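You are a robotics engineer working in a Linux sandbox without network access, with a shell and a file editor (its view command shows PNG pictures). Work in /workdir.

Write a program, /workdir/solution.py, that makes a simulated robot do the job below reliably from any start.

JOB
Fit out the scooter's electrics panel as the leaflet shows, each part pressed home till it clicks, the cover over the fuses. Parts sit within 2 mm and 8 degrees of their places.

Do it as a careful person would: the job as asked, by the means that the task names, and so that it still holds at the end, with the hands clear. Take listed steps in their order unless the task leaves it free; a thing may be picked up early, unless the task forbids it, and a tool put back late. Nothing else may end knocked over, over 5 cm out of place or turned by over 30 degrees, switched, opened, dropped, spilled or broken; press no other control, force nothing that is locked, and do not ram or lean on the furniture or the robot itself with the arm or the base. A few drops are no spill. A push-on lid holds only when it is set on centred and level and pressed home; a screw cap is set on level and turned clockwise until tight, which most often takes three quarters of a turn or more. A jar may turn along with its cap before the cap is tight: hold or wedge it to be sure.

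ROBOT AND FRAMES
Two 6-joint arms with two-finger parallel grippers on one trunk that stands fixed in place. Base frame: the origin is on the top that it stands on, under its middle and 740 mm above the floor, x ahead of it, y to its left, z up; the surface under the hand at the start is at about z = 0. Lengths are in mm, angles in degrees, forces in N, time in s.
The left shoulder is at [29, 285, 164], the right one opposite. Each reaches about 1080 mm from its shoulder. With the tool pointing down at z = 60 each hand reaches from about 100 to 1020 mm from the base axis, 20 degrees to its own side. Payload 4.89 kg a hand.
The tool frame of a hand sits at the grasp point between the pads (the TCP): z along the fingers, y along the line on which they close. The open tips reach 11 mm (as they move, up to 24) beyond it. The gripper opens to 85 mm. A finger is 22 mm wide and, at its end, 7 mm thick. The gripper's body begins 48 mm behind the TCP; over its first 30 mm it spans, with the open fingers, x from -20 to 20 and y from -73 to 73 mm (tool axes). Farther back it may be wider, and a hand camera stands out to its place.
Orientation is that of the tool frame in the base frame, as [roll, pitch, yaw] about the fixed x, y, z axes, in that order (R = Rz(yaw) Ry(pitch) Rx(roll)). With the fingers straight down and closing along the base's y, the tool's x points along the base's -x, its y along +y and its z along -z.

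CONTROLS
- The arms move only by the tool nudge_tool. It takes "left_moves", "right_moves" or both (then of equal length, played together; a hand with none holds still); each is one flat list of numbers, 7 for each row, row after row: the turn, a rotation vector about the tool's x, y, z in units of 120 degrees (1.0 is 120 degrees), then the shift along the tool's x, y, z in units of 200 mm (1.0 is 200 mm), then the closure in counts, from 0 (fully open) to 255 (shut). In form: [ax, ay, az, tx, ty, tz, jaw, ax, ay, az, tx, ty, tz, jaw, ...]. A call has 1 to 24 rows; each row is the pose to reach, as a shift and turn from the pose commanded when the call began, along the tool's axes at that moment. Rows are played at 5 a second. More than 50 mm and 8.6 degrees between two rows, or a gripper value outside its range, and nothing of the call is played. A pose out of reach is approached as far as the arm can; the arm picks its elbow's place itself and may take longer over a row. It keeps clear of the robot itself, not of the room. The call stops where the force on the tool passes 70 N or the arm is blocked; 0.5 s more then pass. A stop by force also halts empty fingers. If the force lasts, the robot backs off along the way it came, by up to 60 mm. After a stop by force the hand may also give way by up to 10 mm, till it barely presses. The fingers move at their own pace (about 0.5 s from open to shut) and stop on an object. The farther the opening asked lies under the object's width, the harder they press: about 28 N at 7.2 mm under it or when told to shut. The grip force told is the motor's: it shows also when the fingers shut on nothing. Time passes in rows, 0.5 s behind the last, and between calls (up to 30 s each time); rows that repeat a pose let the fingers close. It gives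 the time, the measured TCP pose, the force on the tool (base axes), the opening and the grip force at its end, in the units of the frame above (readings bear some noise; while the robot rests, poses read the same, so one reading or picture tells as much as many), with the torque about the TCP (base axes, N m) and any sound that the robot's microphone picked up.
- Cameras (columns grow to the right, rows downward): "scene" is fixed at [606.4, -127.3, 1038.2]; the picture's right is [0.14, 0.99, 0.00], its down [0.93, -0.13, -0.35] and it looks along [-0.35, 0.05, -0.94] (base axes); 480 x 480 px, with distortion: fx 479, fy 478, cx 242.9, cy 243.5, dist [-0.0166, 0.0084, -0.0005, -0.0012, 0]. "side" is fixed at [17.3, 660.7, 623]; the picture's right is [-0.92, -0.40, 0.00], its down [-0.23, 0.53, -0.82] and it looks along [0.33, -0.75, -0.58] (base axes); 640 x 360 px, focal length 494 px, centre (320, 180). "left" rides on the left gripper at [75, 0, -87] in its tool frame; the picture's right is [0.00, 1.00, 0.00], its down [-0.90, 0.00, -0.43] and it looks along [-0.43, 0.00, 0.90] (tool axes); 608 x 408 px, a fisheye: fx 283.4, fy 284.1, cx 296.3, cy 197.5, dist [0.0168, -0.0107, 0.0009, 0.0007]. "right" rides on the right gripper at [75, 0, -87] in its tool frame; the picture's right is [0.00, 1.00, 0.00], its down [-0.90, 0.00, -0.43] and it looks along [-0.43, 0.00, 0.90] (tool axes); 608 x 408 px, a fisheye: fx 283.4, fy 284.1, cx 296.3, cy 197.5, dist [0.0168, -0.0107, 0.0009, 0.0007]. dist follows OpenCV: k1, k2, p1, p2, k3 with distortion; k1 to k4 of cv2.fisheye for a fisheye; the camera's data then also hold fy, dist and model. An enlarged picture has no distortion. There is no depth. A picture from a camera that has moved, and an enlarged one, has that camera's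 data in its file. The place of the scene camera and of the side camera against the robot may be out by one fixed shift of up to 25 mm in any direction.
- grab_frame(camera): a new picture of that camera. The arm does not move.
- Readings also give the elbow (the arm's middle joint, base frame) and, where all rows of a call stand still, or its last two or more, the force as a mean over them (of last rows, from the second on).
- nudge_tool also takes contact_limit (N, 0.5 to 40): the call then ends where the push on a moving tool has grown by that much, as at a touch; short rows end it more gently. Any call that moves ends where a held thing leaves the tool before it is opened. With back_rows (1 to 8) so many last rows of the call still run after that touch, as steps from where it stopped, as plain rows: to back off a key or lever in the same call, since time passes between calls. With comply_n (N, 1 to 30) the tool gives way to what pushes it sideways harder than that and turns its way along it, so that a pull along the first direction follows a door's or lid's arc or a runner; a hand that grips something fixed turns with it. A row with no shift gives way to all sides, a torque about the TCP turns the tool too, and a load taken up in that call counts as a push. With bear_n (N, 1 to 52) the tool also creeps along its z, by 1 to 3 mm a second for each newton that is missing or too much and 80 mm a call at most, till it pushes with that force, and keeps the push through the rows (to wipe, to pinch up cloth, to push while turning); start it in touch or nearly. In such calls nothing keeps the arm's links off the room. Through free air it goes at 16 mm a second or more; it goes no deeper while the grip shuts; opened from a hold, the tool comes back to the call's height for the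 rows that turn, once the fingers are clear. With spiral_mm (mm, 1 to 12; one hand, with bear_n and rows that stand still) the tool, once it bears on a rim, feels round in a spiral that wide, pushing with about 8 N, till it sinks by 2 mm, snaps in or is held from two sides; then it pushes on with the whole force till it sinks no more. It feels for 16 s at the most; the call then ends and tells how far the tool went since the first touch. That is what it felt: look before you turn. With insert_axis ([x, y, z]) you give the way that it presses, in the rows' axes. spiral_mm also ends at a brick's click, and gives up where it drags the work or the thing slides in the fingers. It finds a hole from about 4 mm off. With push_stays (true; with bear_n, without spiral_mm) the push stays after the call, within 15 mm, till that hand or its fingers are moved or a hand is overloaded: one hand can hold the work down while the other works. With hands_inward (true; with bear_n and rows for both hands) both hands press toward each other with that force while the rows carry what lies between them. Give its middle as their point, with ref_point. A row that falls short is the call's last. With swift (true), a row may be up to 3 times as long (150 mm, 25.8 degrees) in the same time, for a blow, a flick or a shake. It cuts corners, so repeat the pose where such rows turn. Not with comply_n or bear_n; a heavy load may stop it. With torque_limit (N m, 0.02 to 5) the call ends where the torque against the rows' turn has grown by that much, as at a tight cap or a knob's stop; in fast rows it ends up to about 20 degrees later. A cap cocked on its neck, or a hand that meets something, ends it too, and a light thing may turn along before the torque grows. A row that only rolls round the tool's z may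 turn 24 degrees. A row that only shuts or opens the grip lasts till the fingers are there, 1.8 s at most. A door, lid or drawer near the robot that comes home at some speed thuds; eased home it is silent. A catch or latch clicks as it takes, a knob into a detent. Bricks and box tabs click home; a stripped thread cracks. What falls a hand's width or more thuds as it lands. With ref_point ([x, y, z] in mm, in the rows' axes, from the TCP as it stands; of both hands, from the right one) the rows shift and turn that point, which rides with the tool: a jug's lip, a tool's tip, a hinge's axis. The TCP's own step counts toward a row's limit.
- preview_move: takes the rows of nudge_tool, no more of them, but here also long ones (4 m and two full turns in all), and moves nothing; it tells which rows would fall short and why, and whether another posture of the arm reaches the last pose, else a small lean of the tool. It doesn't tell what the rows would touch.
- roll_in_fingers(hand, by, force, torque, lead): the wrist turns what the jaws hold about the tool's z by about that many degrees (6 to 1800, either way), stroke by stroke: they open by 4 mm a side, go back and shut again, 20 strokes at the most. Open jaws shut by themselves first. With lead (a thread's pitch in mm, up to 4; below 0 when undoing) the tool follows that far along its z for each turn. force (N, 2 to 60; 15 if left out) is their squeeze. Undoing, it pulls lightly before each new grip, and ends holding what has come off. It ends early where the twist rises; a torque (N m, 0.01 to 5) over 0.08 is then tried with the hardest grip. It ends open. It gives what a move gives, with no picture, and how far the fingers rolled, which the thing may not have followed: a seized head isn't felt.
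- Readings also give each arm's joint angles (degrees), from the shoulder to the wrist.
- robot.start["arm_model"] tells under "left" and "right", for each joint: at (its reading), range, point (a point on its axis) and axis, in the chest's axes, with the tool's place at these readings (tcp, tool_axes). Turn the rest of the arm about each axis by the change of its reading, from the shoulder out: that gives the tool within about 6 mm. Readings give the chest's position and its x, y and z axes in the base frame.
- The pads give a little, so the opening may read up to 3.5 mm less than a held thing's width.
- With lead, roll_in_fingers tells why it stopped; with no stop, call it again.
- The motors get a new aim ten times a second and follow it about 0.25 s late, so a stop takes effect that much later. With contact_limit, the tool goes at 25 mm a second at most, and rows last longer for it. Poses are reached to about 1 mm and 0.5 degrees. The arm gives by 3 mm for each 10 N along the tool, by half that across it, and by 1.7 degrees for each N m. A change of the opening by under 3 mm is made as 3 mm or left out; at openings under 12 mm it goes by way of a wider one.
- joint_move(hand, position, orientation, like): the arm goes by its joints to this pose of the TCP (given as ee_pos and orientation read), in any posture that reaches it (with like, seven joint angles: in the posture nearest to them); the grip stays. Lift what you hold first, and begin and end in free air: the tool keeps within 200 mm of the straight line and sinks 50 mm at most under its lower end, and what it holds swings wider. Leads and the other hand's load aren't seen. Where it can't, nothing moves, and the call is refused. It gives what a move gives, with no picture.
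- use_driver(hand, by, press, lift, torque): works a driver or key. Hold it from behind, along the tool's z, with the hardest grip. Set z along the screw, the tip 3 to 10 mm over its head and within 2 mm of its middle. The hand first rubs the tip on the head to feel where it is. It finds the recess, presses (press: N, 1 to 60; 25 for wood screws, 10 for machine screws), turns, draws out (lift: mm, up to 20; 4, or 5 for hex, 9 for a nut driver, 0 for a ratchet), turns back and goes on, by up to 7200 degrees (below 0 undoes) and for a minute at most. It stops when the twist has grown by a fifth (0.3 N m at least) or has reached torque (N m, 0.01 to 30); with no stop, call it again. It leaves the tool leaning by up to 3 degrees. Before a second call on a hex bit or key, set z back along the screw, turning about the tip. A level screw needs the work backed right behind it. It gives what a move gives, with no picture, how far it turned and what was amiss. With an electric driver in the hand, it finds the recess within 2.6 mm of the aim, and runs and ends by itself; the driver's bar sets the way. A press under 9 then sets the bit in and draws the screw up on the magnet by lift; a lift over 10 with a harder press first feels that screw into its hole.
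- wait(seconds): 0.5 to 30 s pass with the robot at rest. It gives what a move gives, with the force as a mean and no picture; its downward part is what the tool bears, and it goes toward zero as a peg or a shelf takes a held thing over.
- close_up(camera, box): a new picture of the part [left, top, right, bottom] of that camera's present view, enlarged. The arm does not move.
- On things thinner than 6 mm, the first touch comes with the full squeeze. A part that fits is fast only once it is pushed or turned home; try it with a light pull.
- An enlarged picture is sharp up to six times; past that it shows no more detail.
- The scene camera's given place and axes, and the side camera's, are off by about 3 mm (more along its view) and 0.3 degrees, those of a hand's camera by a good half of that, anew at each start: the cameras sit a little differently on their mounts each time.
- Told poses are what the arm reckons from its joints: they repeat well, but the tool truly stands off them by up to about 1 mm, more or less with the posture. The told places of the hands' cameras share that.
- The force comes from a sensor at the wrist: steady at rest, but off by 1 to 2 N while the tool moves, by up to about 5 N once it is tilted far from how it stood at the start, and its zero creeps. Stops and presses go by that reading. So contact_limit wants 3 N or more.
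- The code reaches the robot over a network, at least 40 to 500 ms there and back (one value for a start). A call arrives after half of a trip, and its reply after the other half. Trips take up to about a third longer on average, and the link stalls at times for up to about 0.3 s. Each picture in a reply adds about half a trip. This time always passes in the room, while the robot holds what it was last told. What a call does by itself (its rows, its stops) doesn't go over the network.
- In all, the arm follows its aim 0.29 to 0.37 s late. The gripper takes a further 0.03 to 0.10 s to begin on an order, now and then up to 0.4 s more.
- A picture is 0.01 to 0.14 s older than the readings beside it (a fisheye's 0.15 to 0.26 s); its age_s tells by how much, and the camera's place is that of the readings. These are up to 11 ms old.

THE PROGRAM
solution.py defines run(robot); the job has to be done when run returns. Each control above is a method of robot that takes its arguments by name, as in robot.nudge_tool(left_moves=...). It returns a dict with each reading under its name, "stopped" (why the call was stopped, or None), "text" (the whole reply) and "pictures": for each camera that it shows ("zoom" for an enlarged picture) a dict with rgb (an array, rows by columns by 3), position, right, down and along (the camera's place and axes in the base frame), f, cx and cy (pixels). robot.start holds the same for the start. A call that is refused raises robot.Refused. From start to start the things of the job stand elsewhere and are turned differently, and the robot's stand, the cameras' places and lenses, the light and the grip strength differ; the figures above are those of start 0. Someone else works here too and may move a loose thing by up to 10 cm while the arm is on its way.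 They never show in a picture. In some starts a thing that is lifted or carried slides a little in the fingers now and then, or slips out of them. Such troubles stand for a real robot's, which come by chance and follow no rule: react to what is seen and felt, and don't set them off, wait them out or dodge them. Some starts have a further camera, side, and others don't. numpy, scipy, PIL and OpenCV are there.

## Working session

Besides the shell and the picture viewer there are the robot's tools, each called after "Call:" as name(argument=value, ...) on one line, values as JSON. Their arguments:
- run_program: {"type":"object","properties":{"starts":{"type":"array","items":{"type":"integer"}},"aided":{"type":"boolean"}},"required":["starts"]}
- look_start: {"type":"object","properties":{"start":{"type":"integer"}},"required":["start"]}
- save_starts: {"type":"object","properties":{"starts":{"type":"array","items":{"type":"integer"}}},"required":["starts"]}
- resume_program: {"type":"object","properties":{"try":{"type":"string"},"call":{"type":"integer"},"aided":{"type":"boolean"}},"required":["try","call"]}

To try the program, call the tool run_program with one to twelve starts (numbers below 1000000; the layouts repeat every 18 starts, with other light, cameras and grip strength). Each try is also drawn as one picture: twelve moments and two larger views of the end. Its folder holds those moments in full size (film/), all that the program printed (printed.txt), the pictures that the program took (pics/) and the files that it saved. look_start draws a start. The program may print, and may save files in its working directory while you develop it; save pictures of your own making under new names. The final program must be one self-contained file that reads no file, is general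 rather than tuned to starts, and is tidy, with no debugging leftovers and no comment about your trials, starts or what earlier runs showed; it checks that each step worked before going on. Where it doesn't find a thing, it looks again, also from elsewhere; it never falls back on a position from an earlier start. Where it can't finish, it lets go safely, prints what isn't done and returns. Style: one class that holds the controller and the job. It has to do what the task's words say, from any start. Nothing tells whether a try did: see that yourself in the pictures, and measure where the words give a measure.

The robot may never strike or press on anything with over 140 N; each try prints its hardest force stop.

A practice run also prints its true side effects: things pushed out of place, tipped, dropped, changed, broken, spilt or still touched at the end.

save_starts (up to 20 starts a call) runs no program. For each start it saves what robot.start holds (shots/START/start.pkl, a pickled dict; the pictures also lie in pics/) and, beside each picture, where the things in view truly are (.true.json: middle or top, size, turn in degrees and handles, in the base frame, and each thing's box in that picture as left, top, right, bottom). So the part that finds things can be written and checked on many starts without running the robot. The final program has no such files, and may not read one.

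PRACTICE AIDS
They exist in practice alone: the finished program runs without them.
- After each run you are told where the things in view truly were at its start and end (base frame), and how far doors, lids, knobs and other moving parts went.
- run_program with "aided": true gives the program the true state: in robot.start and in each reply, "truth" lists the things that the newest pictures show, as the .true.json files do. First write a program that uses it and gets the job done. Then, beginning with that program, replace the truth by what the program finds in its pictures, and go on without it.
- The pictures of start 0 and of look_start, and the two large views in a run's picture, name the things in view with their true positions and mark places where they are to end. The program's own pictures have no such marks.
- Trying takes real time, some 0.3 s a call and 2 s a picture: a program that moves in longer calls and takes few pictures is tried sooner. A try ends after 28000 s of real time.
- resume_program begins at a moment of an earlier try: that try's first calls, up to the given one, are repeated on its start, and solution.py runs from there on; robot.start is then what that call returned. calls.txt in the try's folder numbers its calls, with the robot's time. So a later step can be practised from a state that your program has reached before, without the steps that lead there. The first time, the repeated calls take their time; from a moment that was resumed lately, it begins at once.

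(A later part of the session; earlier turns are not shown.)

```bash
cd /workdir && cat src/a_geometry.py src/b_camera.py
```

```text
"""Fits out the scooter's electrics panel. Lengths are in mm, angles in degrees, poses are 4x4 matrices."""
import contextlib
import functools
import itertools
from types import SimpleNamespace as Record

import cv2
import numpy as np
from scipy.sparse.csgraph import dijkstra
from scipy.spatial.transform import Rotation

# ---------------------------------------------------------------- poses


def shift(x=0.0, y=0.0, z=0.0):
    pose = np.eye(4)
    pose[:3, 3] = x, y, z
    return pose


def turn(axis, degrees):
    i, j = {"x": (1, 2), "y": (2, 0), "z": (0, 1)}[axis]
    c, s = np.cos(np.radians(degrees)), np.sin(np.radians(degrees))
    pose = np.eye(4)
    pose[i, i], pose[i, j], pose[j, i], pose[j, j] = c, -s, s, c
    return pose


def pose_of(rotation, position=(0, 0, 0)):
    pose = np.eye(4)
    pose[:3, :3], pose[:3, 3] = np.asarray(rotation)[:3, :3], position
    return pose


def inverse(pose):
    return pose_of(pose[:3, :3].T, -pose[:3, :3].T @ pose[:3, 3])


def apply(pose, points):
    return np.asarray(points, float) @ pose[:3, :3].T + pose[:3, 3]


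def rotation_vector(pose):
    return Rotation.from_matrix(pose[:3, :3]).as_rotvec(degrees=True)


def spin(vector):
    return pose_of(Rotation.from_rotvec(vector, degrees=True).as_matrix())


def about(point, motion):
    """The turn `motion`, made round `point`."""
    return shift(*point) @ motion @ shift(*-np.asarray(point, float))


def apart(a, b):
    """Distance and angle between two poses."""
    cosine = (np.trace(a[:3, :3].T @ b[:3, :3]) - 1) / 2
    return np.linalg.norm(a[:3, 3] - b[:3, 3]), np.degrees(np.arccos(np.clip(cosine, -1, 1)))


def between(a, b, share):
    pose = a @ spin(rotation_vector(inverse(a) @ b) * share)
    pose[:3, 3] = a[:3, 3] + share * (b[:3, 3] - a[:3, 3])
    return pose


def unit(vectors):
    vectors = np.asarray(vectors, float)
    return vectors / (np.linalg.norm(vectors, axis=-1, keepdims=True) + 1e-12)


def bearing(vector):
    return np.degrees(np.arctan2(vector[1], vector[0]))


def wrapped(degrees, period=360.0):
    return (degrees + period / 2) % period - period / 2


# ---------------------------------------------------------------- the things

CORNERS = np.array(list(itertools.product((-1, 1), repeat=3)))


def box(size, bottom=0.0, x=0.0, y=0.0, radius=0.0, colour=None, round=False, hollow=False):
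    """An upright box (or cylinder) with rounded edges, in the frame of the thing that it belongs to."""
    half = np.array(size, float) / 2
    return Record(centre=np.array([x, y, bottom + half[2]]), half=half, radius=radius, colour=colour, round=round,
                  hollow=hollow)


def plugged(body, plug, seat, ways, fins=()):
    return Record(kind="unit", solids=[body, box((*plug, 8.5), radius=0.5, colour="black"), *fins], socket=plug,
                  seat=seat, ways=ways)


def fuse(colour, y):
    blades = [box((5.1, 0.8, 6.5), x=x) for x in (-4.6, 4.6)]
    return Record(kind="fuse", solids=[box((19.1, 5.2, 13), 6.5, radius=0.7, colour=colour), *blades],
                  socket=(19.1, 5.2), seat=(-35, y), ways=2)


# The parts in the leaflet's order. A part's frame lies under its middle and has the panel's axes once it is fitted;
# `seat` is its place on the panel and `ways` tells in how many turns it fits there.
PARTS = {
    "starter relay": plugged(box((28, 28, 28), 8.5, radius=1.7, colour="black"), (20, 20), (45, 95), 4),
    "lamp relay": plugged(box((28, 28, 28), 8.5, radius=1.7, colour="purple"), (20, 20), (45, 40), 4),
    "flasher relay": plugged(box((30, 30, 32), 8.5, radius=1.2, colour="metal", round=True), (18, 18), (45, -15), 4),
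    "voltage regulator": plugged(box((46, 44, 12), 8.5, radius=1.0, colour="grey"), (28, 28), (-30, -92), 2,
                                 [box((46, 2.4, 11), 19.7, y=y, radius=0.3) for y in np.linspace(-20.7, 20.7, 6)]),
    "ignition unit": plugged(box((40, 56, 22), 8.5, radius=1.9, colour="teal"), (24, 40), (45, -85), 2),
    "diode pack": plugged(box((16, 22, 20), 8.5, radius=1.6, colour="white"), (10, 16), (-35, -35), 2),
    "green fuse": fuse("green", -1),
    "yellow fuse": fuse("yellow", 23),
    "blue fuse": fuse("blue", 47),
    "red fuse": fuse("red", 71),
    "orange fuse": fuse("orange", 95),
    "fuse cover": Record(kind="cover", solids=[box((33, 115, 24), radius=0.5, colour="black"), box((28, 110, 0))],
                         socket=None, seat=(-35, 47), ways=2),
}
LETTERING = box((18, 54, 0), 24)
PANEL_TOP, SOCKET_DEPTH = 24.6, 8.0
SOCKETS = [box((part.socket[0] + 6.8, part.socket[1] + 6.8, SOCKET_DEPTH), PANEL_TOP, *part.seat, hollow=True)
           for part in PARTS.values() if part.socket]
LABELS = [box((9, 18, 0), PANEL_TOP + 0.2, -66, part.seat[1], colour=part.solids[0].colour)
          for part in PARTS.values() if part.kind == "fuse"]
PINS = [box((4.1, 1.3, 0), PANEL_TOP + 0.3, *np.add(part.seat, np.multiply(part.socket, quarter)))
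        for part in PARTS.values() if part.kind == "unit" for quarter in itertools.product((-0.25, 0.25), repeat=2)]
PANEL = [box((146, 254, PANEL_TOP), radius=2.6), *SOCKETS, *LABELS, *PINS]
PANEL_BULK = [box((157, 265, PANEL_TOP)), box((124, 306, 10)), box((80, 40, 24), x=35, y=145)]
BLOCK = [box((44, 160, 4.8), radius=0.5, colour="brown")] + [box((29.8, 15.6, 6.2), 4.8, y=32.1 * k) for k in range(-2, 3)]
SHEET = box((2, 420, 303))
SHEET_LEAN = turn("y", 29.2)


def placed(pose, solids):
    """Obstacles (pose of the middle, half size, radius) for solids of a thing at `pose`."""
    return [(pose @ shift(*solid.centre), solid.half, 0.0) for solid in solids]


def hull_of(part):
    """A part's body with its fins, and its plug or blades."""
    body, (_, top) = part.solids[0], bounds(part.solids)
    bottom = body.centre[2] - body.half[2]
    return [box((*2 * body.half[:2], top[2] - bottom), bottom), *part.solids[1:3 if part.kind == "fuse" else 2]]


def leaflet_obstacles(pose):
    """`pose` lies in the middle of the sheet's lower edge, with x pointing away from its reader."""
    return [(pose @ SHEET_LEAN @ shift(5, 0, 152), np.array([8.0, 220, 156]), 0.0),
            (pose @ shift(140, 0, 70), np.array([55.0, 220, 70]), 0.0)]


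TABLE = [(shift(400, 0, -50), np.array([1000.0, 1000, 50]), 0.2)]
POST = [(shift(0, 0, 10), np.array([0.0, 0, 20]), 50.0), (shift(-15, 0, 87), np.array([90.0, 27, 11]), 0.0),
        (shift(0, 0, 90) @ turn("y", -13) @ shift(0, 0, 400), np.array([0.0, 0, 400]), 22.0)]


def bounds(solids, pose=np.eye(4)):
    """The least and the greatest coordinates of a thing."""
    centres = apply(pose, [solid.centre for solid in solids])
    half = np.array([solid.half for solid in solids]) @ np.abs(pose[:3, :3].T)
    return (centres - half).min(axis=0), (centres + half).max(axis=0)


def grown(obstacles, margin):
    return [(pose, half, radius + margin) for pose, half, radius in obstacles]


def stacked(obstacles):
    poses, half, radius = (np.array(column) for column in zip(*obstacles))
    return Record(poses=poses, half=half, radius=radius)


def ball_gaps(balls, stack):
    """The distance of each of the stacked obstacles from each of the balls (rows of x, y, z, radius)."""
    over = np.abs((balls[:, :3] - stack.poses[:, None, :3, 3]) @ stack.poses[:, :3, :3]) - stack.half[:, None]
    gaps = np.linalg.norm(np.maximum(over, 0), axis=2) + np.minimum(over.max(axis=2), 0)
    return gaps - balls[:, 3] - stack.radius[:, None]


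def box_gaps(pose, solids, stack):
    """The gap from each of the stacked obstacles to the nearest solid of a thing.

    It is taken along the best separating axis, or from the solids' corners where the obstacle is round.
    """
    local = inverse(pose) @ stack.poses
    theirs = local[:, :3, :3].transpose(0, 2, 1)
    ours = np.broadcast_to(np.eye(3), theirs.shape)
    axes = unit(np.hstack([ours, theirs, np.cross(ours[:, :, None], theirs[:, None]).reshape(-1, 9, 3) + 1e-6]))
    centres, half = np.array([solid.centre for solid in solids]), np.array([solid.half for solid in solids])
    gaps = (np.abs(axes @ (local[:, :3, 3:] - centres.T)) - np.abs(axes) @ half.T
            - np.abs(axes @ local[:, :3, :3]) @ stack.half[:, :, None]).max(axis=1).min(axis=1) - stack.radius
    blunt = stack.radius > 25
    if blunt.any():
        corners = apply(pose, (centres[:, None] + half[:, None] * CORNERS).reshape(-1, 3))
        round_ones = Record(poses=stack.poses[blunt], half=stack.half[blunt], radius=stack.radius[blunt])
        gaps[blunt] = ball_gaps(np.pad(corners, ((0, 0), (0, 1))), round_ones).min(axis=1)
    return gaps


def lattice(solid, spacing):
    """Points on the surface of a solid's box."""
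    axes = [np.linspace(-half, half, int(np.ceil(2 * half / spacing)) + 1) for half in solid.half]
    points = np.array(list(itertools.product(*axes)))
    return points[(np.abs(points) > solid.half - 1e-6).any(axis=1)] + solid.centre


# ---------------------------------------------------------------- the arms

SIDE = {"left": 1, "right": -1}
DOWN = pose_of(np.diag([-1.0, 1.0, -1.0]))
CAMERA = np.array([75.0, 0.0, -87.0])
UPPER_ARM, FOREARM, WRIST_ASIDE, WRIST_AHEAD, HAND = 425.0, 392.0, 134.0, 100.0, 242.0
PAD_WIDTH, PAD_THICKNESS, PAD_LENGTH, OPEN = 22.0, 6.6, 37.5, 85.0


def tip_reach(opening):
    """How far the finger tips lie beyond the TCP."""
    return np.sqrt(57.5 ** 2 - (opening / 2 - 5.65) ** 2) - 33.0


def finger_solids(opening):
    """Boxes round the pads, their holders and the links, in the tool frame."""
    tip, solids = tip_reach(opening), []
    for side in (-1, 1):
        inner = side * opening / 2
        solids += [box((PAD_WIDTH, PAD_THICKNESS, PAD_LENGTH), tip - PAD_LENGTH, y=inner + side * PAD_THICKNESS / 2),
                   box((15, 7, 36), tip - 42.5, y=inner + side * 10),
                   box((30, 34, 22), tip - 61, y=inner + side * 17)]
    return solids


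def hand_blinds(tool, opening):
    """What a hand hides from its own camera."""
    return placed(tool, finger_solids(opening) + [box((40, 146, 45), -93)])


@functools.cache
def finger_sweep(width, slack):
    """The room that the fingers take from a hold on `width` till they are `slack` wider."""
    return finger_solids(width) + finger_solids(width + slack)


def hand_balls(tool, opening):
    """Balls that cover the hand behind its fingers, with its camera."""
    reach = 46 + opening / 8
    balls = [(0, y, z, 20) for y in np.linspace(-reach, reach, 7) for z in (-62, -80)]
    balls += [(0, 0, z, 39) for z in np.arange(-112, -245, -22)] + [(0, 0, -HAND - 25, 45)]
    balls += [(81, y, -99, 20) for y in (-5, 5)] + [(52, 0, -116, 12)]
    balls = np.array(balls + [(-44, y, z, 16) for y in (-6, 6) for z in (-87, -108)], float)
    return np.column_stack([apply(tool, balls[:, :3]), balls[:, 3]])


def arm_frames(arm, joints):
    """The frames of shoulder, elbow, wrist and tool for six joint angles."""
    side = arm.side
    shoulder = shift(*arm.shoulder) @ turn("z", -side * joints[0]) @ turn("y", joints[1])
    elbow = shoulder @ shift(z=UPPER_ARM) @ turn("y", joints[2])
    wrist = elbow @ shift(z=FOREARM) @ turn("y", -joints[3])
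    tool = (wrist @ shift(WRIST_AHEAD, -side * WRIST_ASIDE) @ turn("x", side * (joints[4] - 90))
            @ turn("z", side * joints[5]) @ DOWN @ shift(z=HAND))
    return shoulder, elbow, wrist, tool


def arm_joints(arm, tool, spare=5.0):
    """The elbow-up joint angles that reach a tool pose, or None."""
    centre = apply(tool, [0, 0, -HAND]) - arm.shoulder
    radius = np.hypot(*centre[:2])
    if radius < WRIST_ASIDE + 40:
        return None
    heading = bearing(centre) + arm.side * np.degrees(np.arcsin(WRIST_ASIDE / radius))
    rest = turn("z", -heading) @ tool @ DOWN
    pitch = np.degrees(np.arctan2(rest[0, 2], rest[2, 2]))
    roll = -np.degrees(np.arcsin(np.clip(rest[1, 2], -1, 1)))
    twist = np.degrees(np.arctan2(rest[1, 0], rest[1, 1]))
    ahead = np.sqrt(radius ** 2 - WRIST_ASIDE ** 2) - WRIST_AHEAD * np.cos(np.radians(pitch))
    up = centre[2] + WRIST_AHEAD * np.sin(np.radians(pitch))
    cosine = (ahead ** 2 + up ** 2 - UPPER_ARM ** 2 - FOREARM ** 2) / (2 * UPPER_ARM * FOREARM)
    if abs(cosine) > 0.93:
        return None
    bend = np.arccos(cosine)
    lean = np.degrees(np.arctan2(ahead, up) - np.arctan2(FOREARM * np.sin(bend), UPPER_ARM + FOREARM * cosine))
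    joints = np.array([-arm.side * heading, lean, np.degrees(bend), lean + np.degrees(bend) - pitch,
                       90 + arm.side * roll, arm.side * twist])
    if (joints < arm.limits[:, 0] + spare).any() or (joints > arm.limits[:, 1] - spare).any():
        return None
    return joints


def arm_balls(arm, joints):
    """Balls that cover the forearm and the wrist."""
    _, elbow, wrist, _ = arm_frames(arm, joints)
    aside = -arm.side
    forearm = apply(elbow, [(0, aside * 7, z) for z in np.linspace(0, FOREARM, 9)])
    housings = apply(wrist, [(0, aside * y, 0) for y in (-20, 30, 80, 134)]
                     + [(x, aside * WRIST_ASIDE, 0) for x in (-25, 50, 100)])
    return np.column_stack([np.vstack([forearm, housings]), [62] + [45] * 15])


def trunk_obstacles(arm, joints):
    """The base, shoulder and upper arm."""
    shoulder = arm_frames(arm, joints)[0]
    return [(shift(*arm.shoulder) @ shift(z=-85), np.array([0.0, 0, 80]), 72.0),
            (shoulder @ shift(y=-arm.side * 75), np.array([0.0, 85, 0]), 62.0),
            (shoulder @ shift(0, -arm.side * 138, UPPER_ARM / 2), np.array([0.0, 0, UPPER_ARM / 2]), 56.0)]


def limb_obstacles(arm, joints):
    """The forearm, wrist and hand."""
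    _, elbow, wrist, tool = arm_frames(arm, joints)
    return [(elbow @ shift(z=FOREARM / 2), np.array([0.0, 0, FOREARM / 2]), 60.0),
            (wrist @ shift(40, -arm.side * 60), np.array([60.0, 75, 0]), 50.0),
            (tool @ shift(20, 0, -130), np.array([50.0, 40, 120]), 35.0)]


def arm_of(start, hand):
    model = start["arm_model"][hand]
    return Record(side=SIDE[hand], shoulder=np.add(model["point"][0], start["chest position"]),
                  limits=np.delete(np.array(model["range"], float), 2, axis=0))


# ---------------------------------------------------------------- pictures

MOUNT = pose_of(np.array([[0, 1, 0], [-0.90257, 0, -0.43054], [-0.43054, 0, 0.90257]]).T, CAMERA)


def view_of(picture):
    """A picture with its camera's pose (x right, y down, z ahead) and lens."""
    axes = np.array([picture["right"], picture["down"], picture["along"]], float).T
    return Record(rgb=picture["rgb"], pose=pose_of(Rotation.from_matrix(axes).as_matrix(), picture["position"]),
                  focal=np.array([picture["f"], picture.get("fy", picture["f"])]),
                  centre=np.array([picture["cx"], picture["cy"]]),
                  fisheye=picture["dist"] if picture.get("model") == "fisheye" else None, blinds=[])


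def project(view, points):
    """Where points show in a view, in pixel indices."""
    local = (np.asarray(points, float) - view.pose[:3, 3]) @ view.pose[:3, :3]
    if view.fisheye is None:
        plane = local[..., :2] / np.maximum(local[..., 2:], 1e-6)
    else:
        aside = np.linalg.norm(local[..., :2], axis=-1, keepdims=True) + 1e-9
        angle = np.arctan2(aside, local[..., 2:])
        bent = angle * (1 + sum(k * np.minimum(angle, 1.3) ** (2 * i + 2) for i, k in enumerate(view.fisheye)))
        plane = local[..., :2] / aside * bent
    return plane * view.focal + view.centre - 0.5


def sample(image, pixels):
    """Interpolated values of an image at an array of pixel positions."""
    flat = np.asarray(pixels, np.float32).reshape(-1, 2)
    padded = np.zeros((-(-len(flat) // 512) * 512 or 512, 2), np.float32)
    padded[:len(flat)] = flat
    values = cv2.remap(image, padded.reshape(-1, 512, 2), None, cv2.INTER_LINEAR, borderMode=cv2.BORDER_REPLICATE)
    return values.reshape(len(padded), -1)[:len(flat)].reshape(np.shape(pixels)[:-1] + image.shape[2:])


def in_picture(view, pixels, border=3):
    height, width = view.rgb.shape[:2]
    return ((pixels >= border) & (pixels < [width - border, height - border])).all(axis=-1)
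```

```bash
cd /workdir && cat src/h_work.py
```

```text
    # ------------------------------------------------------------ handling

    def approach(self, name):
        """Brings open fingers over a part. Gives the way to take it, or None where there is none."""
        for _ in range(4):
            plan = self.plan_pick(name)
            if plan is None:
                return None
            self.jaws[plan.hand] = plan.grasp.width + plan.slack
            self.travel(plan.hand, shift(z=HOVER) @ plan.tool)
            self.track(plan.hand, name)
            fresh = self.pick_option(name, plan.hand, plan.grasp, self.loose[name].pose, self.room(name))
            if fresh.cost < plan.cost + 3 and np.less(apart(fresh.tool, plan.tool), 15).all():
                fresh.direct = plan.direct
                return fresh
        raise Setback("it lies otherwise than it seemed")

    def pick(self, name, plan):
        hand, width = plan.hand, plan.grasp.width
        self.jaws[hand] = width + plan.slack
        self.glide(hand, shift(z=HOVER - 5) @ plan.tool)
        self.loose[name].sure = False
        self.glide(hand, shift(z=5) @ plan.tool, contact_limit=7)
        self.settle(hand, plan.tool, contact_limit=7)
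        self.set_jaws(hand, 0)
        self.leads[name] = self.loose.pop(name).pose[:3, 3]
        if not -4 < self.opening(hand) - width < 2:
            self.shunned.append((hand, plan.tool))
            self.set_jaws(hand, width + plan.slack)
            raise Setback("the fingers did not shut on it")
        missed = (inverse(self.tool(hand)) @ plan.tool)[:3, 3] * [1, 0, 1]
        self.hold = Record(name=name, hand=hand, pose=shift(*missed) @ plan.held, width=width, direct=plan.direct,
                           origin=Record(pose=plan.tool @ plan.held, slack=plan.slack))
        self.rise(hand, HOVER)
        self.measure_hold()

    def drag(self, name):
        """Draws a part that the fingers cannot get round into the open."""
        plan = self.plan_drag(name)
        if plan is None:
            raise Lost("the fingers cannot get at it")
        hand, tool, way = plan
        self.jaws[hand] = 0
        self.travel(hand, shift(z=HOVER) @ tool)
        self.glide(hand, shift(z=8) @ tool, contact_limit=7)
        self.shunned.append((hand, tool))
        self.leads[name] = self.loose.pop(name).pose[:3, 3] + way
        self.play(hand, [shift(z=height) @ tool for height in range(6, -4, -1)], contact_limit=4)
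        here = shift(z=-2) @ self.tool(hand)
        self.play(hand, [shift(*share * way) @ here for share in (0, *np.linspace(0, 1, 12))])
        self.rise(hand, HOVER)

    def let_go(self, slack):
        hand, self.hold = self.hold.hand, None
        self.set_jaws(hand, self.opening(hand) + slack)
        self.rise(hand, HOVER)

    def lay_down(self):
        """Lays the held part where the next grip can seat it, or else where it was."""
        hold, room, part = self.hold, self.room(), PARTS[self.hold.name]
        rests = self.good_rests(hold.name, self.tool(hold.hand)[:3, 3], room)
        rest = self.rest_option(hold.name, hold.hand, hold.pose, hold.width, rests, room)
        rest = rest if rest.cost < np.inf else hold.origin
        self.travel(hold.hand, shift(z=HOVER) @ rest.pose @ inverse(hold.pose))
        sure = self.measure_hold().score > 0.6 and part.kind == "fuse" and abs(rest.pose[2, 2]) < 0.5
        goal = rest.pose @ inverse(hold.pose)
        self.glide(hold.hand, shift(z=28) @ goal)
        self.play(hold.hand, [shift(z=z) @ goal for z in (23, 18, 13, 8, 5, *np.arange(3, -16, -1.2))], contact_limit=5)
        self.loose[hold.name] = Record(pose=rest.pose, score=0.5, sure=sure)
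        self.regripped.append(hold.name)
        self.shunned.append((hold.hand, goal))
        self.let_go(rest.slack)

    def press(self, hand, goal):
        """Pushes down to a pose and past it till something clicks, and eases off again. Tells whether it clicked."""
        free, force = np.array(self.now[hand + "_wrist_force"]), np.zeros(3)
        for step in (self.tool(hand)[2, 3] - goal[2, 3] - 5, 4.5, *[3] * 6):
            here, way = self.tool(hand), np.array([*np.clip(0.2 * force[:2], -1, 1), -step])
            reply = self.play(hand, [shift(*share * way) @ here for share in (0.34, 0.67, 1, 1)])
            force, height = self.now[hand + "_wrist_force"] - free, self.tool(hand)[2, 3] - goal[2, 3]
            clicked = "snap" in reply["text"] or "click" in reply["text"]
            if clicked or reply["stopped"] or height < -3 or force[2] > np.interp(height, (3.5, 6.5), (36, 13)):
                break
        self.play(hand, [shift(*0.15 * force[:2], max(force[2] - 2, 0) / 3.5) @ self.tool(hand)] * 2)
        return clicked

    def insert(self, seat):
        """Plugs the held part in; where it does not go in, tries beside that place."""
        hold, hand, part = self.hold, self.hold.hand, PARTS[self.hold.name]
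        goal = self.panel @ seat.pose @ inverse(hold.pose)
        self.travel(hand, shift(z=SEAT_HOVER) @ goal)
        hold.direct = False
        for along, across, twist in TRIES:
            if twist and not part.solids[0].round:
                continue
            doubtful = self.measure_hold().score < 0.45 and any((along, across, twist))
            if doubtful or abs(self.opening(hand) - hold.width) > 4:
                raise Setback("it has shifted in the fingers")
            place = self.measure_panel() @ seat.pose
            aside = apply(turn("z", bearing(self.tool(hand)[:3, 1])), [across, along, 0])
            goal = shift(*aside) @ place @ turn("z", twist) @ inverse(hold.pose)
            self.settle(hand, shift(z=SOCKET_DEPTH + 4) @ goal, contact_limit=7)
            if self.press(hand, goal):
                self.fitted[hold.name] = seat.pose
                self.let_go(seat.slack)
                if not self.seen_in_seat(hand, hold.name):
                    self.leads[hold.name] = (self.panel @ self.fitted.pop(hold.name))[:3, 3]
                    raise Setback("it has not stayed in its seat")
                return
            self.rise(hand, 10)
            self.glide(hand, shift(z=SEAT_HOVER) @ goal)
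        self.shunned.append((hand, goal))
        raise Setback("it does not click home")

    def recover(self):
        """Lifts a hand that has got stuck low down."""
        for hand in SIDE:
            if self.tool(hand)[2, 3] < 75:
                with contextlib.suppress(Setback):
                    self.rise(hand, 35)

    # ------------------------------------------------------------ the job

    def advance(self, name):
        """Takes the next step with a part."""
        hold = self.hold
        if hold:
            seat = self.seat_option(hold.name, hold.hand, hold.pose, hold.width, self.room())
            if hold.name == name and hold.direct and seat.cost < np.inf:
                self.insert(seat)
            else:
                self.lay_down()
        elif name not in self.loose:
            self.find(name)
        elif not self.loose[name].sure:
            self.inspect(name)
        elif plan := self.approach(name):
            self.pick(name, plan)
        else:
            self.drag(name)

    def fit_part(self, name):
        for _ in range(30):
            try:
                self.advance(name)
            except Setback as setback:
                print(f"{name}: {setback}")
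                self.recover()
                if isinstance(setback, Lost):
                    return
            if name in self.fitted:
                return

    def stand_down(self):
        """Puts away what is still held and takes both hands clear."""
        for _ in range(4):
            try:
                if self.hold:
                    self.lay_down()
                for hand in SIDE:
                    self.travel(hand, PARK[hand])
                return
            except Setback:
                self.recover()

    def run(self):
        try:
            self.survey()
        except Setback as setback:
            print(f"Nothing is done: {setback}.")
            return
        for name in [*PARTS] * 2:
            fuses_missing = any(part.kind == "fuse" and other not in self.fitted for other, part in PARTS.items())
            if name not in self.fitted and not (PARTS[name].kind == "cover" and fuses_missing):
                self.fit_part(name)
        self.stand_down()
        for name in PARTS:
            if name not in self.fitted:
                print(f"Not done: the {name} is not fitted.")


def run(robot):
    PanelJob(robot).run()
```

```bash
cd /workdir && cat src/b_camera.py | head -5; cat src/c_fit.py src/d_plan.py
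```

```text
# ---------------------------------------------------------------- pictures

MOUNT = pose_of(np.array([[0, 1, 0], [-0.90257, 0, -0.43054], [-0.43054, 0, 0.90257]]).T, CAMERA)


# ---------------------------------------------------------------- fitting models to pictures


def edges_of(solid):
    """Rows of: a point on an edge's core line, its direction, and the normals of the two faces that meet there."""
    if not hasattr(solid, "edges"):
        core, axes, rows = solid.half - solid.radius, np.eye(3), []
        if solid.round:
            for angle, up in itertools.product(np.arange(0, 360, 9.0), (-axes[2], axes[2])):
                out, along = turn("z", angle)[:3, :2].T
                rows.append((out * core[0] + up * core[2], along, out, up))
        else:
            for k, a, b in itertools.product(range(3), (-1, 1), (-1, 1)):
                first, second = a * axes[k - 1], b * axes[k - 2]
                count = int(3.5 * np.sqrt(core[k])) if core[k] > 0.5 else 0
                for share in (np.arange(count) * 2 + 1 - count) / max(count, 1):
                    rows.append(((first + second + share * axes[k]) * core, axes[k], first, second))
        solid.edges = np.array(rows)
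    return solid.edges


def pad_lines(opening):
    """A solid that is nothing but the sharp edges of the two pads, as the hand's camera sees them."""
    tip, x, rows = tip_reach(opening), PAD_WIDTH / 2 - 0.15, []
    back = tip - PAD_LENGTH + 0.3
    for side in (-1, 1):
        inner, outer = side * opening / 2, side * (opening / 2 + PAD_THICKNESS)
        lines = [((a, y, back), (a, y, tip - 5)) for a, y in ((x, inner), (x, outer), (-x, inner))]
        lines += [((x, inner, z), (x, outer, z)) for z in (back, tip - 3.4)] + [((-6, inner, tip), (6, inner, tip))]
        for start, end in np.array(lines):
            rows += [(point, unit(end - start), (0, 0, -1), (0, 0, 1)) for point in np.linspace(start, end, 12)[1:-1]]
    solid = box((0, 0, 0))
    solid.edges = np.array(rows)
    return solid


def hidden(points, eye, obstacles, margin=0.0):
    """Tells which points have an obstacle, grown by `margin`, between them and the eye."""
    if not obstacles:
        return np.zeros(len(points), bool)
    stack = stacked(obstacles)
    half = (stack.half + stack.radius[:, None] + margin)[:, None]
    start = (points[None] - stack.poses[:, None, :3, 3]) @ stack.poses[:, :3, :3]
    way = (eye - points) @ stack.poses[:, :3, :3] + 1e-9
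    near, far = (-np.sign(way) * half - start) / way, (np.sign(way) * half - start) / way
    return (np.maximum(near.max(axis=2), 0) < np.minimum(far.min(axis=2), 1)).any(axis=0)


def cores(solids):
    """Obstacles that lie just inside the solids."""
    obstacles = []
    for solid in solids:
        half = solid.half - 0.3 * solid.radius - 0.1
        if solid.round:
            obstacles += [(shift(*solid.centre) @ turn("z", angle), half * [0.97, 0.24, 1], 0.0)
                          for angle in np.arange(0, 180, 22.5)]
        elif half.min() > 0 and not solid.hollow:
            obstacles.append((shift(*solid.centre), half, 0.0))
    return obstacles


def outline(view, solids, pose, blinds=()):
    """The visible edges of a thing: points, their pixels, normals in the picture and weights."""
    eye, pieces = apply(inverse(pose), view.pose[:3, 3]), []
    for solid in solids:
        rows = edges_of(solid)
        if solid.round:
            towards = eye - solid.centre
            aside = np.degrees(np.arccos(min(1.0, solid.half[0] / np.hypot(*towards[:2]))))
            core = solid.half - solid.radius
            frames = [turn("z", bearing(towards) + side * aside)[:3, :3] @ np.diag([1, -side, 1]) for side in (-1, 1)]
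            flanks = [(f @ [core[0], 0, z], f[:, 2], f @ [0.7, 0.7, 0], f @ [0.7, -0.7, 0])
                      for f in frames for z in np.linspace(-core[2], core[2], 16)]
            rows = np.concatenate([rows, np.array(flanks)])
        points, along, first, second = rows[:, 0] + solid.centre, rows[:, 1], rows[:, 2], rows[:, 3]
        rays = unit(eye - points)
        facing = np.array([(rays * first).sum(axis=1), (rays * second).sum(axis=1)])
        rim = facing.min(axis=0) <= 0
        across = unit(np.cross(along, rays))
        across *= np.copysign(1, (across * (first + second)).sum(axis=1, keepdims=True))
        points = points + solid.radius * np.where(rim[:, None], across, unit(first + second))
        weights = np.where(rim, 1.0, 0.5 * np.clip(facing.min(axis=0) * 4, 0, 1))
        pieces.append(np.column_stack([points, along, across, weights])[facing.max(axis=0) > 0])
    rows = np.vstack(pieces)
    rows = rows[~hidden(rows[:, :3], eye, cores(solids))]
    points, along, across = apply(pose, rows[:, :3]), rows[:, 3:6] @ pose[:3, :3].T, rows[:, 6:9] @ pose[:3, :3].T
    pixels = project(view, points)
    step = project(view, points + along) - pixels
    normals = unit(step[:, ::-1] * [1, -1])
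    normals *= np.sign(((project(view, points + across) - pixels) * normals).sum(axis=1, keepdims=True))
    keep = in_picture(view, pixels) & ~hidden(points, view.pose[:3, 3], [*view.blinds, *blinds], 1.5)
    return Record(points=points[keep], pixels=pixels[keep], normals=normals[keep], weights=rows[keep, 9],
                  share=keep.mean() if len(keep) else 0.0)


def tones(view):
    """The picture as logarithms of brightness, redness and blueness, in which shadows change only the first."""
    if not hasattr(view, "tones"):
        red, green, blue = np.log(cv2.GaussianBlur(view.rgb.astype(np.float32), (0, 0), 0.8) + 12).transpose(2, 0, 1)
        view.tones = np.dstack([(red + green + blue) / 3, red - green, blue - green])
    return view.tones


def scale_at(view, point):
    """Pixels to the millimetre."""
    return view.focal[0] / np.linalg.norm(np.asarray(point) - view.pose[:3, 3])


def edge_peaks(view, edges, reach):
    """Offsets (pixels) and strengths of the picture's edges within `reach` pixels across each model edge."""
    offsets = np.arange(-int(reach) - 3, int(reach) + 4.0)
    along = edges.normals[:, ::-1] * [1, -1]
    spots = (edges.pixels[:, None, None] + offsets[:, None, None] * edges.normals[:, None, None]
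             + np.array([-2.0, 0, 2])[:, None] * along[:, None, None])
    profile = sample(tones(view), spots).mean(axis=2)
    contrast = np.linalg.norm((profile[:, 3:-1] - profile[:, 1:-3]) * [1, 1.5, 1.5], axis=2)
    # An edge is placed by plain brightness, since logarithms would pull it toward its dark side.
    slope = np.linalg.norm((profile[:, 2:] - profile[:, :-2]) * [1, 1.5, 1.5], axis=2) * np.exp(profile[:, 1:-1, 0])
    before, here, after = slope[:, :-2], slope[:, 1:-1], slope[:, 2:]
    fine = 0.5 * (before - after) / np.minimum(before - 2 * here + after, -1e-6)
    strength = np.where((here > before) & (here >= after), contrast ** 2 / (contrast ** 2 + 0.06 ** 2), 0)
    return offsets[2:-2] + np.clip(fine, -0.5, 0.5), strength


def fit(view, solids, pose, spread, axes=DOWN, blinds=(), reach=3.0):
    """Moves a thing till its edges lie on the picture's, from up to `reach` off.

    `spread` tells how far it may shift along and turn about `axes`. Gives the pose, a score from 0 to 1 and the share
    of the edges that is in view.
    """
    pivot, axes, spread = apply(pose, solids[0].centre), axes[:3, :3], np.array(spread, float) + 1e-4
    scale, moved = scale_at(view, pivot), np.zeros(6)
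    finest = max(1.0, 0.25 * scale)
    for width in np.geomspace(max(0.6 * reach * scale, finest), finest, 4):
        edges = outline(view, solids, pose, blinds)
        if len(edges.points) < 12:
            return Record(pose=pose, score=0.0, share=0.0)
        offsets, strength = edge_peaks(view, edges, 2.5 * width)
        slide = np.stack([((project(view, edges.points + axis) - edges.pixels) * edges.normals).sum(axis=1)
                          for axis in axes.T], axis=1)
        effect = np.hstack([slide, np.radians(np.cross((edges.points - pivot) @ axes, slide))])
        step = np.zeros(6)
        for _ in range(6):
            pull = strength * np.exp(-0.5 * ((offsets - (effect @ step)[:, None]) / width) ** 2)
            total = pull.sum(axis=1) + 1e-9
            weighted = effect.T * edges.weights * total / (total + 0.3) / (2 * width) ** 2
            step = np.linalg.solve(weighted @ effect + np.diag(spread ** -2.0),
                                   weighted @ ((pull * offsets).sum(axis=1) / total) - moved / spread ** 2)
        moved += step
        pose = shift(*axes @ step[:3]) @ about(pivot, spin(axes @ step[3:])) @ pose
        pivot = pivot + axes @ step[:3]
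    return Record(pose=pose, score=np.average(pull.max(axis=1), weights=edges.weights + 1e-9), share=edges.share)


def edge_field(view, blur):
    """Blurred edge strength by direction: the picture's saturated structure tensor (xx, xy, yy)."""
    slopes = [cv2.Sobel(tones(view), cv2.CV_32F, *order) * np.float32([0.25, 0.37, 0.37]) for order in ((1, 0), (0, 1))]
    field = np.dstack([(slopes[i] * slopes[j]).sum(axis=2) for i, j in ((0, 0), (0, 1), (1, 1))])
    return cv2.GaussianBlur(field / (field[..., :1] + field[..., 2:] + 0.12 ** 2), (0, 0), blur)


def sweep(view, solids, poses, radius, step, blinds=()):
    """Slides each pose over the table by up to `radius`; gives the best place of each, the likeliest first."""
    middle = apply(poses[0], solids[0].centre)
    field = edge_field(view, max(0.7, 0.55 * step * scale_at(view, middle)))
    span = np.arange(-(radius // step), radius // step + 1) * step
    shifts = np.array([(x, y, 0) for x in span for y in span if np.hypot(x, y) <= radius])
    slides, results = project(view, middle + shifts) - project(view, middle), []
    for pose in poses:
        edges = outline(view, solids, pose, blinds)
        if len(edges.points) >= 12:
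            x, y = edges.normals.T
            across = np.column_stack([x * x - 0.4 * y * y, 2.8 * x * y, y * y - 0.4 * x * x]) * edges.weights[:, None]
            scores = np.einsum("spk,pk->s", sample(field, edges.pixels + slides[:, None]), across) / edges.weights.sum()
            results.append((scores.max(), shift(*shifts[scores.argmax()]) @ pose))
    return [pose for _, pose in sorted(results, key=lambda result: -result[0])]


# ---------------------------------------------------------------- charts: pictures laid onto the table's plane

# Per colour: the direction in which it lies from the table's in the plane of redness and blueness, the tolerance of
# that direction, and the least distance.
HUES = {"red": (6, 28, 0.42), "orange": (-50, 22, 0.42), "yellow": (-92, 19, 0.4), "green": (-150, 22, 0.3),
        "teal": (168, 18, 0.3), "blue": (122, 24, 0.42), "purple": (68, 24, 0.36), "brown": (-28, 42, 0.1)}
# Per neutral colour: the range of its brighter patches against the table, and the share of it that doesn't mirror it.
SHADES = {"black": (-9, -0.2, 0.9), "white": (0.15, 9, 0.85), "metal": (0.15, 9, 0.55), "grey": (-9, 9, 0.65)}
AROUND = unit(list(itertools.product((-1, 0, 1), repeat=3)))


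def footprint(eye, points, height=0.0):
    """Where the rays from the eye through points reach a height."""
    points = np.asarray(points, float)
    return eye + (points - eye) * (eye[2] - height) / np.maximum(eye[2] - points[..., 2:], 10)


def cells_of(chart, points):
    """The (column, row) of the cells that points hide from the chart's camera."""
    return (footprint(chart.eye, points) - chart.points[0, 0])[..., 1::-1] / chart.cell


def shadow(chart, obstacles, margin=0.0):
    """The cells that obstacles, grown by `margin`, hide from the chart's camera."""
    mask = np.zeros(chart.points.shape[:2], np.uint8)
    for pose, half, radius in obstacles:
        core = apply(pose, lattice(Record(half=half, centre=0), 60))
        points = (core[:, None] + AROUND * (radius + margin)).reshape(-1, 3)
        points = points[points[:, 2] < chart.eye[2] - 12]
        points[:, 2] = np.maximum(points[:, 2], 0)
        if len(points):
            cv2.fillConvexPoly(mask, cv2.convexHull(cells_of(chart, points).round().astype(np.int32)), 1)
    return mask > 0


def chart_of(view, obstacles, middle=(420, 0), half=(420, 800), cell=2.0):
    """Lays a view onto a piece of the table's plane: which cells it shows past the obstacles, and their tones."""
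    spans = [np.arange(middle[k] - half[k], middle[k] + half[k], cell) for k in range(2)]
    chart = Record(eye=view.pose[:3, 3], cell=cell, points=np.stack(np.meshgrid(*spans, [0], indexing="ij"), -1)[:, :, 0])
    pixels, rays = project(view, chart.points), unit(chart.points - chart.eye)
    chart.seen = in_picture(view, pixels) & (rays @ view.pose[:3, 2] > 0.5) & ~shadow(chart, [*view.blinds, *obstacles], 3)
    chart.steep = rays[..., 2] < -0.45
    blurred = cv2.GaussianBlur(view.rgb.astype(np.float32), (0, 0), max(0.8, 0.4 * cell * scale_at(view, [*middle[:2], 0])))
    red, green, blue = np.log(sample(blurred, pixels) + 4).transpose(2, 0, 1)
    chart.tones = np.dstack([(red + green + blue) / 3, red - green, blue - green])
    return chart


def table_tone(chart):
    """The tone of the bare table, which is the yellowest of the large surfaces."""
    tones = chart.tones[chart.seen & chart.steep]
    low, high = np.percentile(tones[:, 2], (5, 40))
    return np.median(tones[(tones[:, 2] >= low) & (tones[:, 2] <= high)], axis=0)


def colour_mask(chart, colour):
    """The cells of a colour. "table" is the bare table; black, white and all between count as one."""
    _, red, blue = (chart.tones - chart.table).transpose(2, 0, 1)
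    if colour == "table":
        return chart.seen & (np.abs(red - 0.04) < 0.16) & (np.abs(blue) < 0.11)
    if colour in HUES:
        hue, width, least = HUES[colour]
        return chart.seen & (np.abs(wrapped(bearing([red, blue]) - hue)) < width) & (np.hypot(red, blue) > least)
    return chart.seen & (np.abs(red) < 0.2) & (blue < 0.36) & (blue - 0.4 * np.maximum(red, 0) > 0.085)


def disc(chart, diameter):
    return cv2.getStructuringElement(cv2.MORPH_ELLIPSE, (int(diameter / chart.cell) | 1,) * 2)


def blobs(chart, mask, thinnest, least):
    """(middle, radius) of each patch that is `thinnest` across and `least` square millimetres large, largest first."""
    patches = cv2.morphologyEx(mask.astype(np.uint8), cv2.MORPH_CLOSE, np.ones((3, 3)))
    patches = cv2.morphologyEx(patches, cv2.MORPH_OPEN, disc(chart, thinnest))
    contours = cv2.findContours(patches, cv2.RETR_EXTERNAL, cv2.CHAIN_APPROX_NONE)[0]
    circles = [cv2.minEnclosingCircle(contour) for contour in sorted(contours, key=cv2.contourArea, reverse=True)
               if (cv2.contourArea(contour) + len(contour) / 2) * chart.cell ** 2 >= least]
    return [(chart.points[0, 0] + chart.cell * np.array([row, column, 0]), chart.cell * radius)
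            for (column, row), radius in circles]


def cover_scores(charts, colour, inside, outside, poses):
    """For each pose, how well the points `inside` have a colour in the charts and those `outside` have not."""
    points = np.vstack([inside, outside])
    signs = np.concatenate([np.full(len(inside), 1 / len(inside)), np.full(len(outside), -1 / len(outside))])
    moved = (points @ poses[:, :3, :3].transpose(0, 2, 1) + poses[:, None, :3, 3]).astype(np.float32)
    scores = np.zeros(len(poses))
    for chart in charts:
        votes = cv2.GaussianBlur(np.float32(2 * colour_mask(chart, colour) - 1.0) * chart.seen, (0, 0), 2.5)
        scores += sample(np.pad(votes[1:-1, 1:-1], 1), cells_of(chart, moved)) @ signs
    return scores


def pose_grid(xs, ys, yaws):
    return np.array([shift(x, y) @ heading for heading in [turn("z", yaw) for yaw in yaws] for x in xs for y in ys])


def faces(charts, colour, frame, size, poses):
    """Yields the likely poses of a thing with a face of one colour, of `size` and in the x-y plane of `frame`."""
    corners = np.array([(x, y, 0) for x in np.linspace(-1, 1, 5) for y in np.linspace(-1, 1, 7)
                        if max(abs(x), abs(y)) == 1])
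    half = np.array([*size, 0]) / 2
    inside, outside = apply(frame, corners * (half - 8)), apply(frame, corners * (half + 14))
    scores, steps = cover_scores(charts, colour, inside, outside, poses), np.arange(-12, 13, 3.0)
    for _ in range(6):
        pose = poses[scores.argmax()]
        near = pose @ pose_grid(steps, steps, range(-8, 9))
        yield near[cover_scores(charts, colour, inside, outside, near).argmax()]
        scores[np.linalg.norm(poses[:, :3, 3] - pose[:3, 3], axis=1) < 45] = -np.inf


def fixture(views, solids, guesses, turns=(0,)):
    """The best fit of a large thing that stands near one of the guesses."""
    found = [fit(view, solids, pose, [8, 8, 0, 0, 0, 4], reach=4) for guess in guesses for view in views
             for pose in sweep(view, solids, [about(guess[:3, 3], turn("z", whole + fine)) @ guess for whole in turns
                                              for fine in range(-6, 7, 3)], 20, 2)[:2]]
    for result in found:
        result.score *= min(1.0, result.share / 0.7)
    return max(found, key=lambda result: result.score, default=Record(pose=None, score=0.0))


def table_edges(charts):
    """How far the bare table reaches ahead, to the left and to the right."""
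    bare = sum(colour_mask(chart, "table").astype(float) for chart in charts)
    seen = sum(chart.seen.astype(float) for chart in charts)
    x, y = charts[0].points[..., 0], charts[0].points[..., 1]
    edges = []
    for along, band in ((x, np.abs(y) < 480), (y, np.abs(x - 370) < 180), (-y, np.abs(x - 370) < 180)):
        steps = np.maximum((along[band] - 400) // 6, 0).astype(int)
        shown, plain = np.bincount(steps, seen[band]), np.bincount(steps, bare[band])
        good, bad = (shown > 40) & (plain > 0.5 * shown), (shown > 40) & (plain < 0.4 * shown)
        end = np.flatnonzero(bad[2:] & bad[1:-1] & bad[:-2]).min(initial=len(bad))
        edges.append(403.0 + 6 * np.flatnonzero(good[:end]).max(initial=0))
    return edges


# ---------------------------------------------------------------- recognising the parts


def middle_of(part, pose):
    return apply(pose, part.solids[0].centre)


def stances(part):
    """The ways in which a part can rest over the origin, with the period of each in yaw and how tall it stands."""
    ways = [(np.eye(4), 360 / part.ways), (turn("x", 180), 360 / part.ways), (turn("x", 90), 360)]
    found = []
    for tipped, period in ways + [(turn("y", 90), 360)] * (part.ways == 2):
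        low, high = bounds(part.solids, tipped)
        x, y, _ = middle_of(part, tipped)
        tallness = (high - low)[2] / (high - low)[:2].min()
        found.append(Record(pose=shift(-x, -y, -low[2]) @ tipped, period=period, tallness=tallness))
    return found


def family_of(name):
    """The parts that share a part's colour; black, white and all between count as one."""
    def tint(part):
        return part.solids[0].colour in HUES and part.solids[0].colour
    return [other for other, part in PARTS.items() if tint(part) == tint(PARTS[name])]


def agreement(chart, part, pose):
    """Up to 1: how well the part's colour fills its outline and the bare table surrounds it."""
    body, plug, whole = (np.uint8(shadow(chart, [(pose @ place, half, 0) for place, half, _ in cores(solids)]))
                         for solids in (part.solids[:1], part.solids[1:2], part.solids))
    eye, bare = apply(inverse(pose), chart.eye), colour_mask(chart, "table")
    if eye[2] > SOCKET_DEPTH:
        plug[body > 0] = 0
    else:
        body[plug > 0] = 0
    inside, plug = ((cv2.erode(mask, disc(chart, 2.5)) > 0) & chart.seen for mask in (body, plug))
    ring = (cv2.dilate(whole, disc(chart, 9)) > cv2.dilate(whole, disc(chart, 3))) & chart.seen & ~chart.known
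    if not inside.any():
        return 0.0
    colour, light = part.solids[0].colour, chart.tones[..., 0] - chart.table[0]
    (darkest, lightest, plain), shade = SHADES.get(colour, (-9, 9, 1)), np.percentile(light[inside], 75)
    score = (min(colour_mask(chart, colour)[inside].mean() / plain, 1.0)
             - min(max(darkest - shade, shade - lightest, 0), 0.5) - 1.5 * (ring & ~bare).sum() / (ring.sum() + 30))
    if part.kind == "unit":
        score -= 0.5 * (plug & (light > -1) & (bare | (light > 0))).sum() / (plug.sum() + 15)
    if part.kind == "cover":
        letters = inside & (cv2.morphologyEx(light, cv2.MORPH_TOPHAT, disc(chart, 4.5)) > 0.4)
        place = inside & shadow(chart, placed(pose, [LETTERING])) & (eye[2] > 2 * LETTERING.centre[2])
        score += (0.3 * ((letters & place).sum() - (letters & ~place).sum()) / (letters.sum() + 20)
                  - 0.3 * max(place.sum() - 15 * (letters & place).sum(), 0) / (place.sum() + 40))
    return score


def by_lettering(view, part, pose):
    """Turns a can about its axis so that it is square with the word on its top, if that can be read."""
    body = part.solids[0]
    top, span = body.centre + [0, 0, body.half[2]], np.arange(-13, 13, 0.25)
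    if not body.round or unit(apply(inverse(pose), view.pose[:3, 3]) - top)[2] < 0.45:
        return pose
    spots = np.array([(x, y, 0) for x in span for y in span if np.hypot(x, y) < 12.8])
    light = sample(tones(view), project(view, apply(pose, top + spots)))[:, 0]
    ink = spots[light < np.median(light) - max(0.2, 0.5 * (np.median(light) - np.percentile(light, 4)))]
    if len(ink) < 0.03 * len(spots):
        return pose
    angles = np.arange(0, 180, 0.5)
    heights = [np.ptp(np.percentile(ink @ turn("z", angle)[:3, 1], (2, 98))) for angle in angles]
    return pose @ turn("z", wrapped(angles[np.argmin(heights)], 90)) if min(heights) < 0.45 * max(heights) else pose


def rested(view, chart, part, pose, blinds=()):
    """Fits a resting part; the score also counts the colours."""
    roll = 30 if part.solids[0].round and abs(pose[2, 2]) < 0.5 else 0
    found = fit(view, part.solids, pose, [5, 5, 0, roll, 0, 10], turn("z", bearing(pose[:3, 2])), blinds, reach=2)
    found.edges = found.score
    found.score = (found.score + agreement(chart, part, found.pose)) / 2
    return found


def recognise(view, chart, part, point, radius, blinds=(), floor=0.0):
    """The likeliest pose of a part that rests at the height `floor` within `radius` of the ray through `point`."""
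    found = []
    for stance in stances(part):
        x, y, _ = footprint(chart.eye, point, floor + middle_of(part, stance.pose)[2])
        rolls = (0, 30, 60) if part.solids[0].round and stance.period == 360 else (0,)
        poses = [shift(x, y, floor) @ turn("z", yaw) @ stance.pose @ turn("z", roll) for roll in rolls
                 for yaw in np.arange(0, stance.period, min(9, 200 / part.solids[0].half.max()))]
        for pose in sweep(view, part.solids, poses, radius, max(1.3, radius / 12), blinds)[:3 + len(rolls)]:
            found.append(rested(view, chart, part, pose, blinds))
            found[-1].score -= 0.03 * max(0, stance.tallness - 1.5) + 0.04 * (pose[2, 2] < -0.5)
    return max(found, key=lambda result: result.score, default=Record(pose=None, score=0.0))
```

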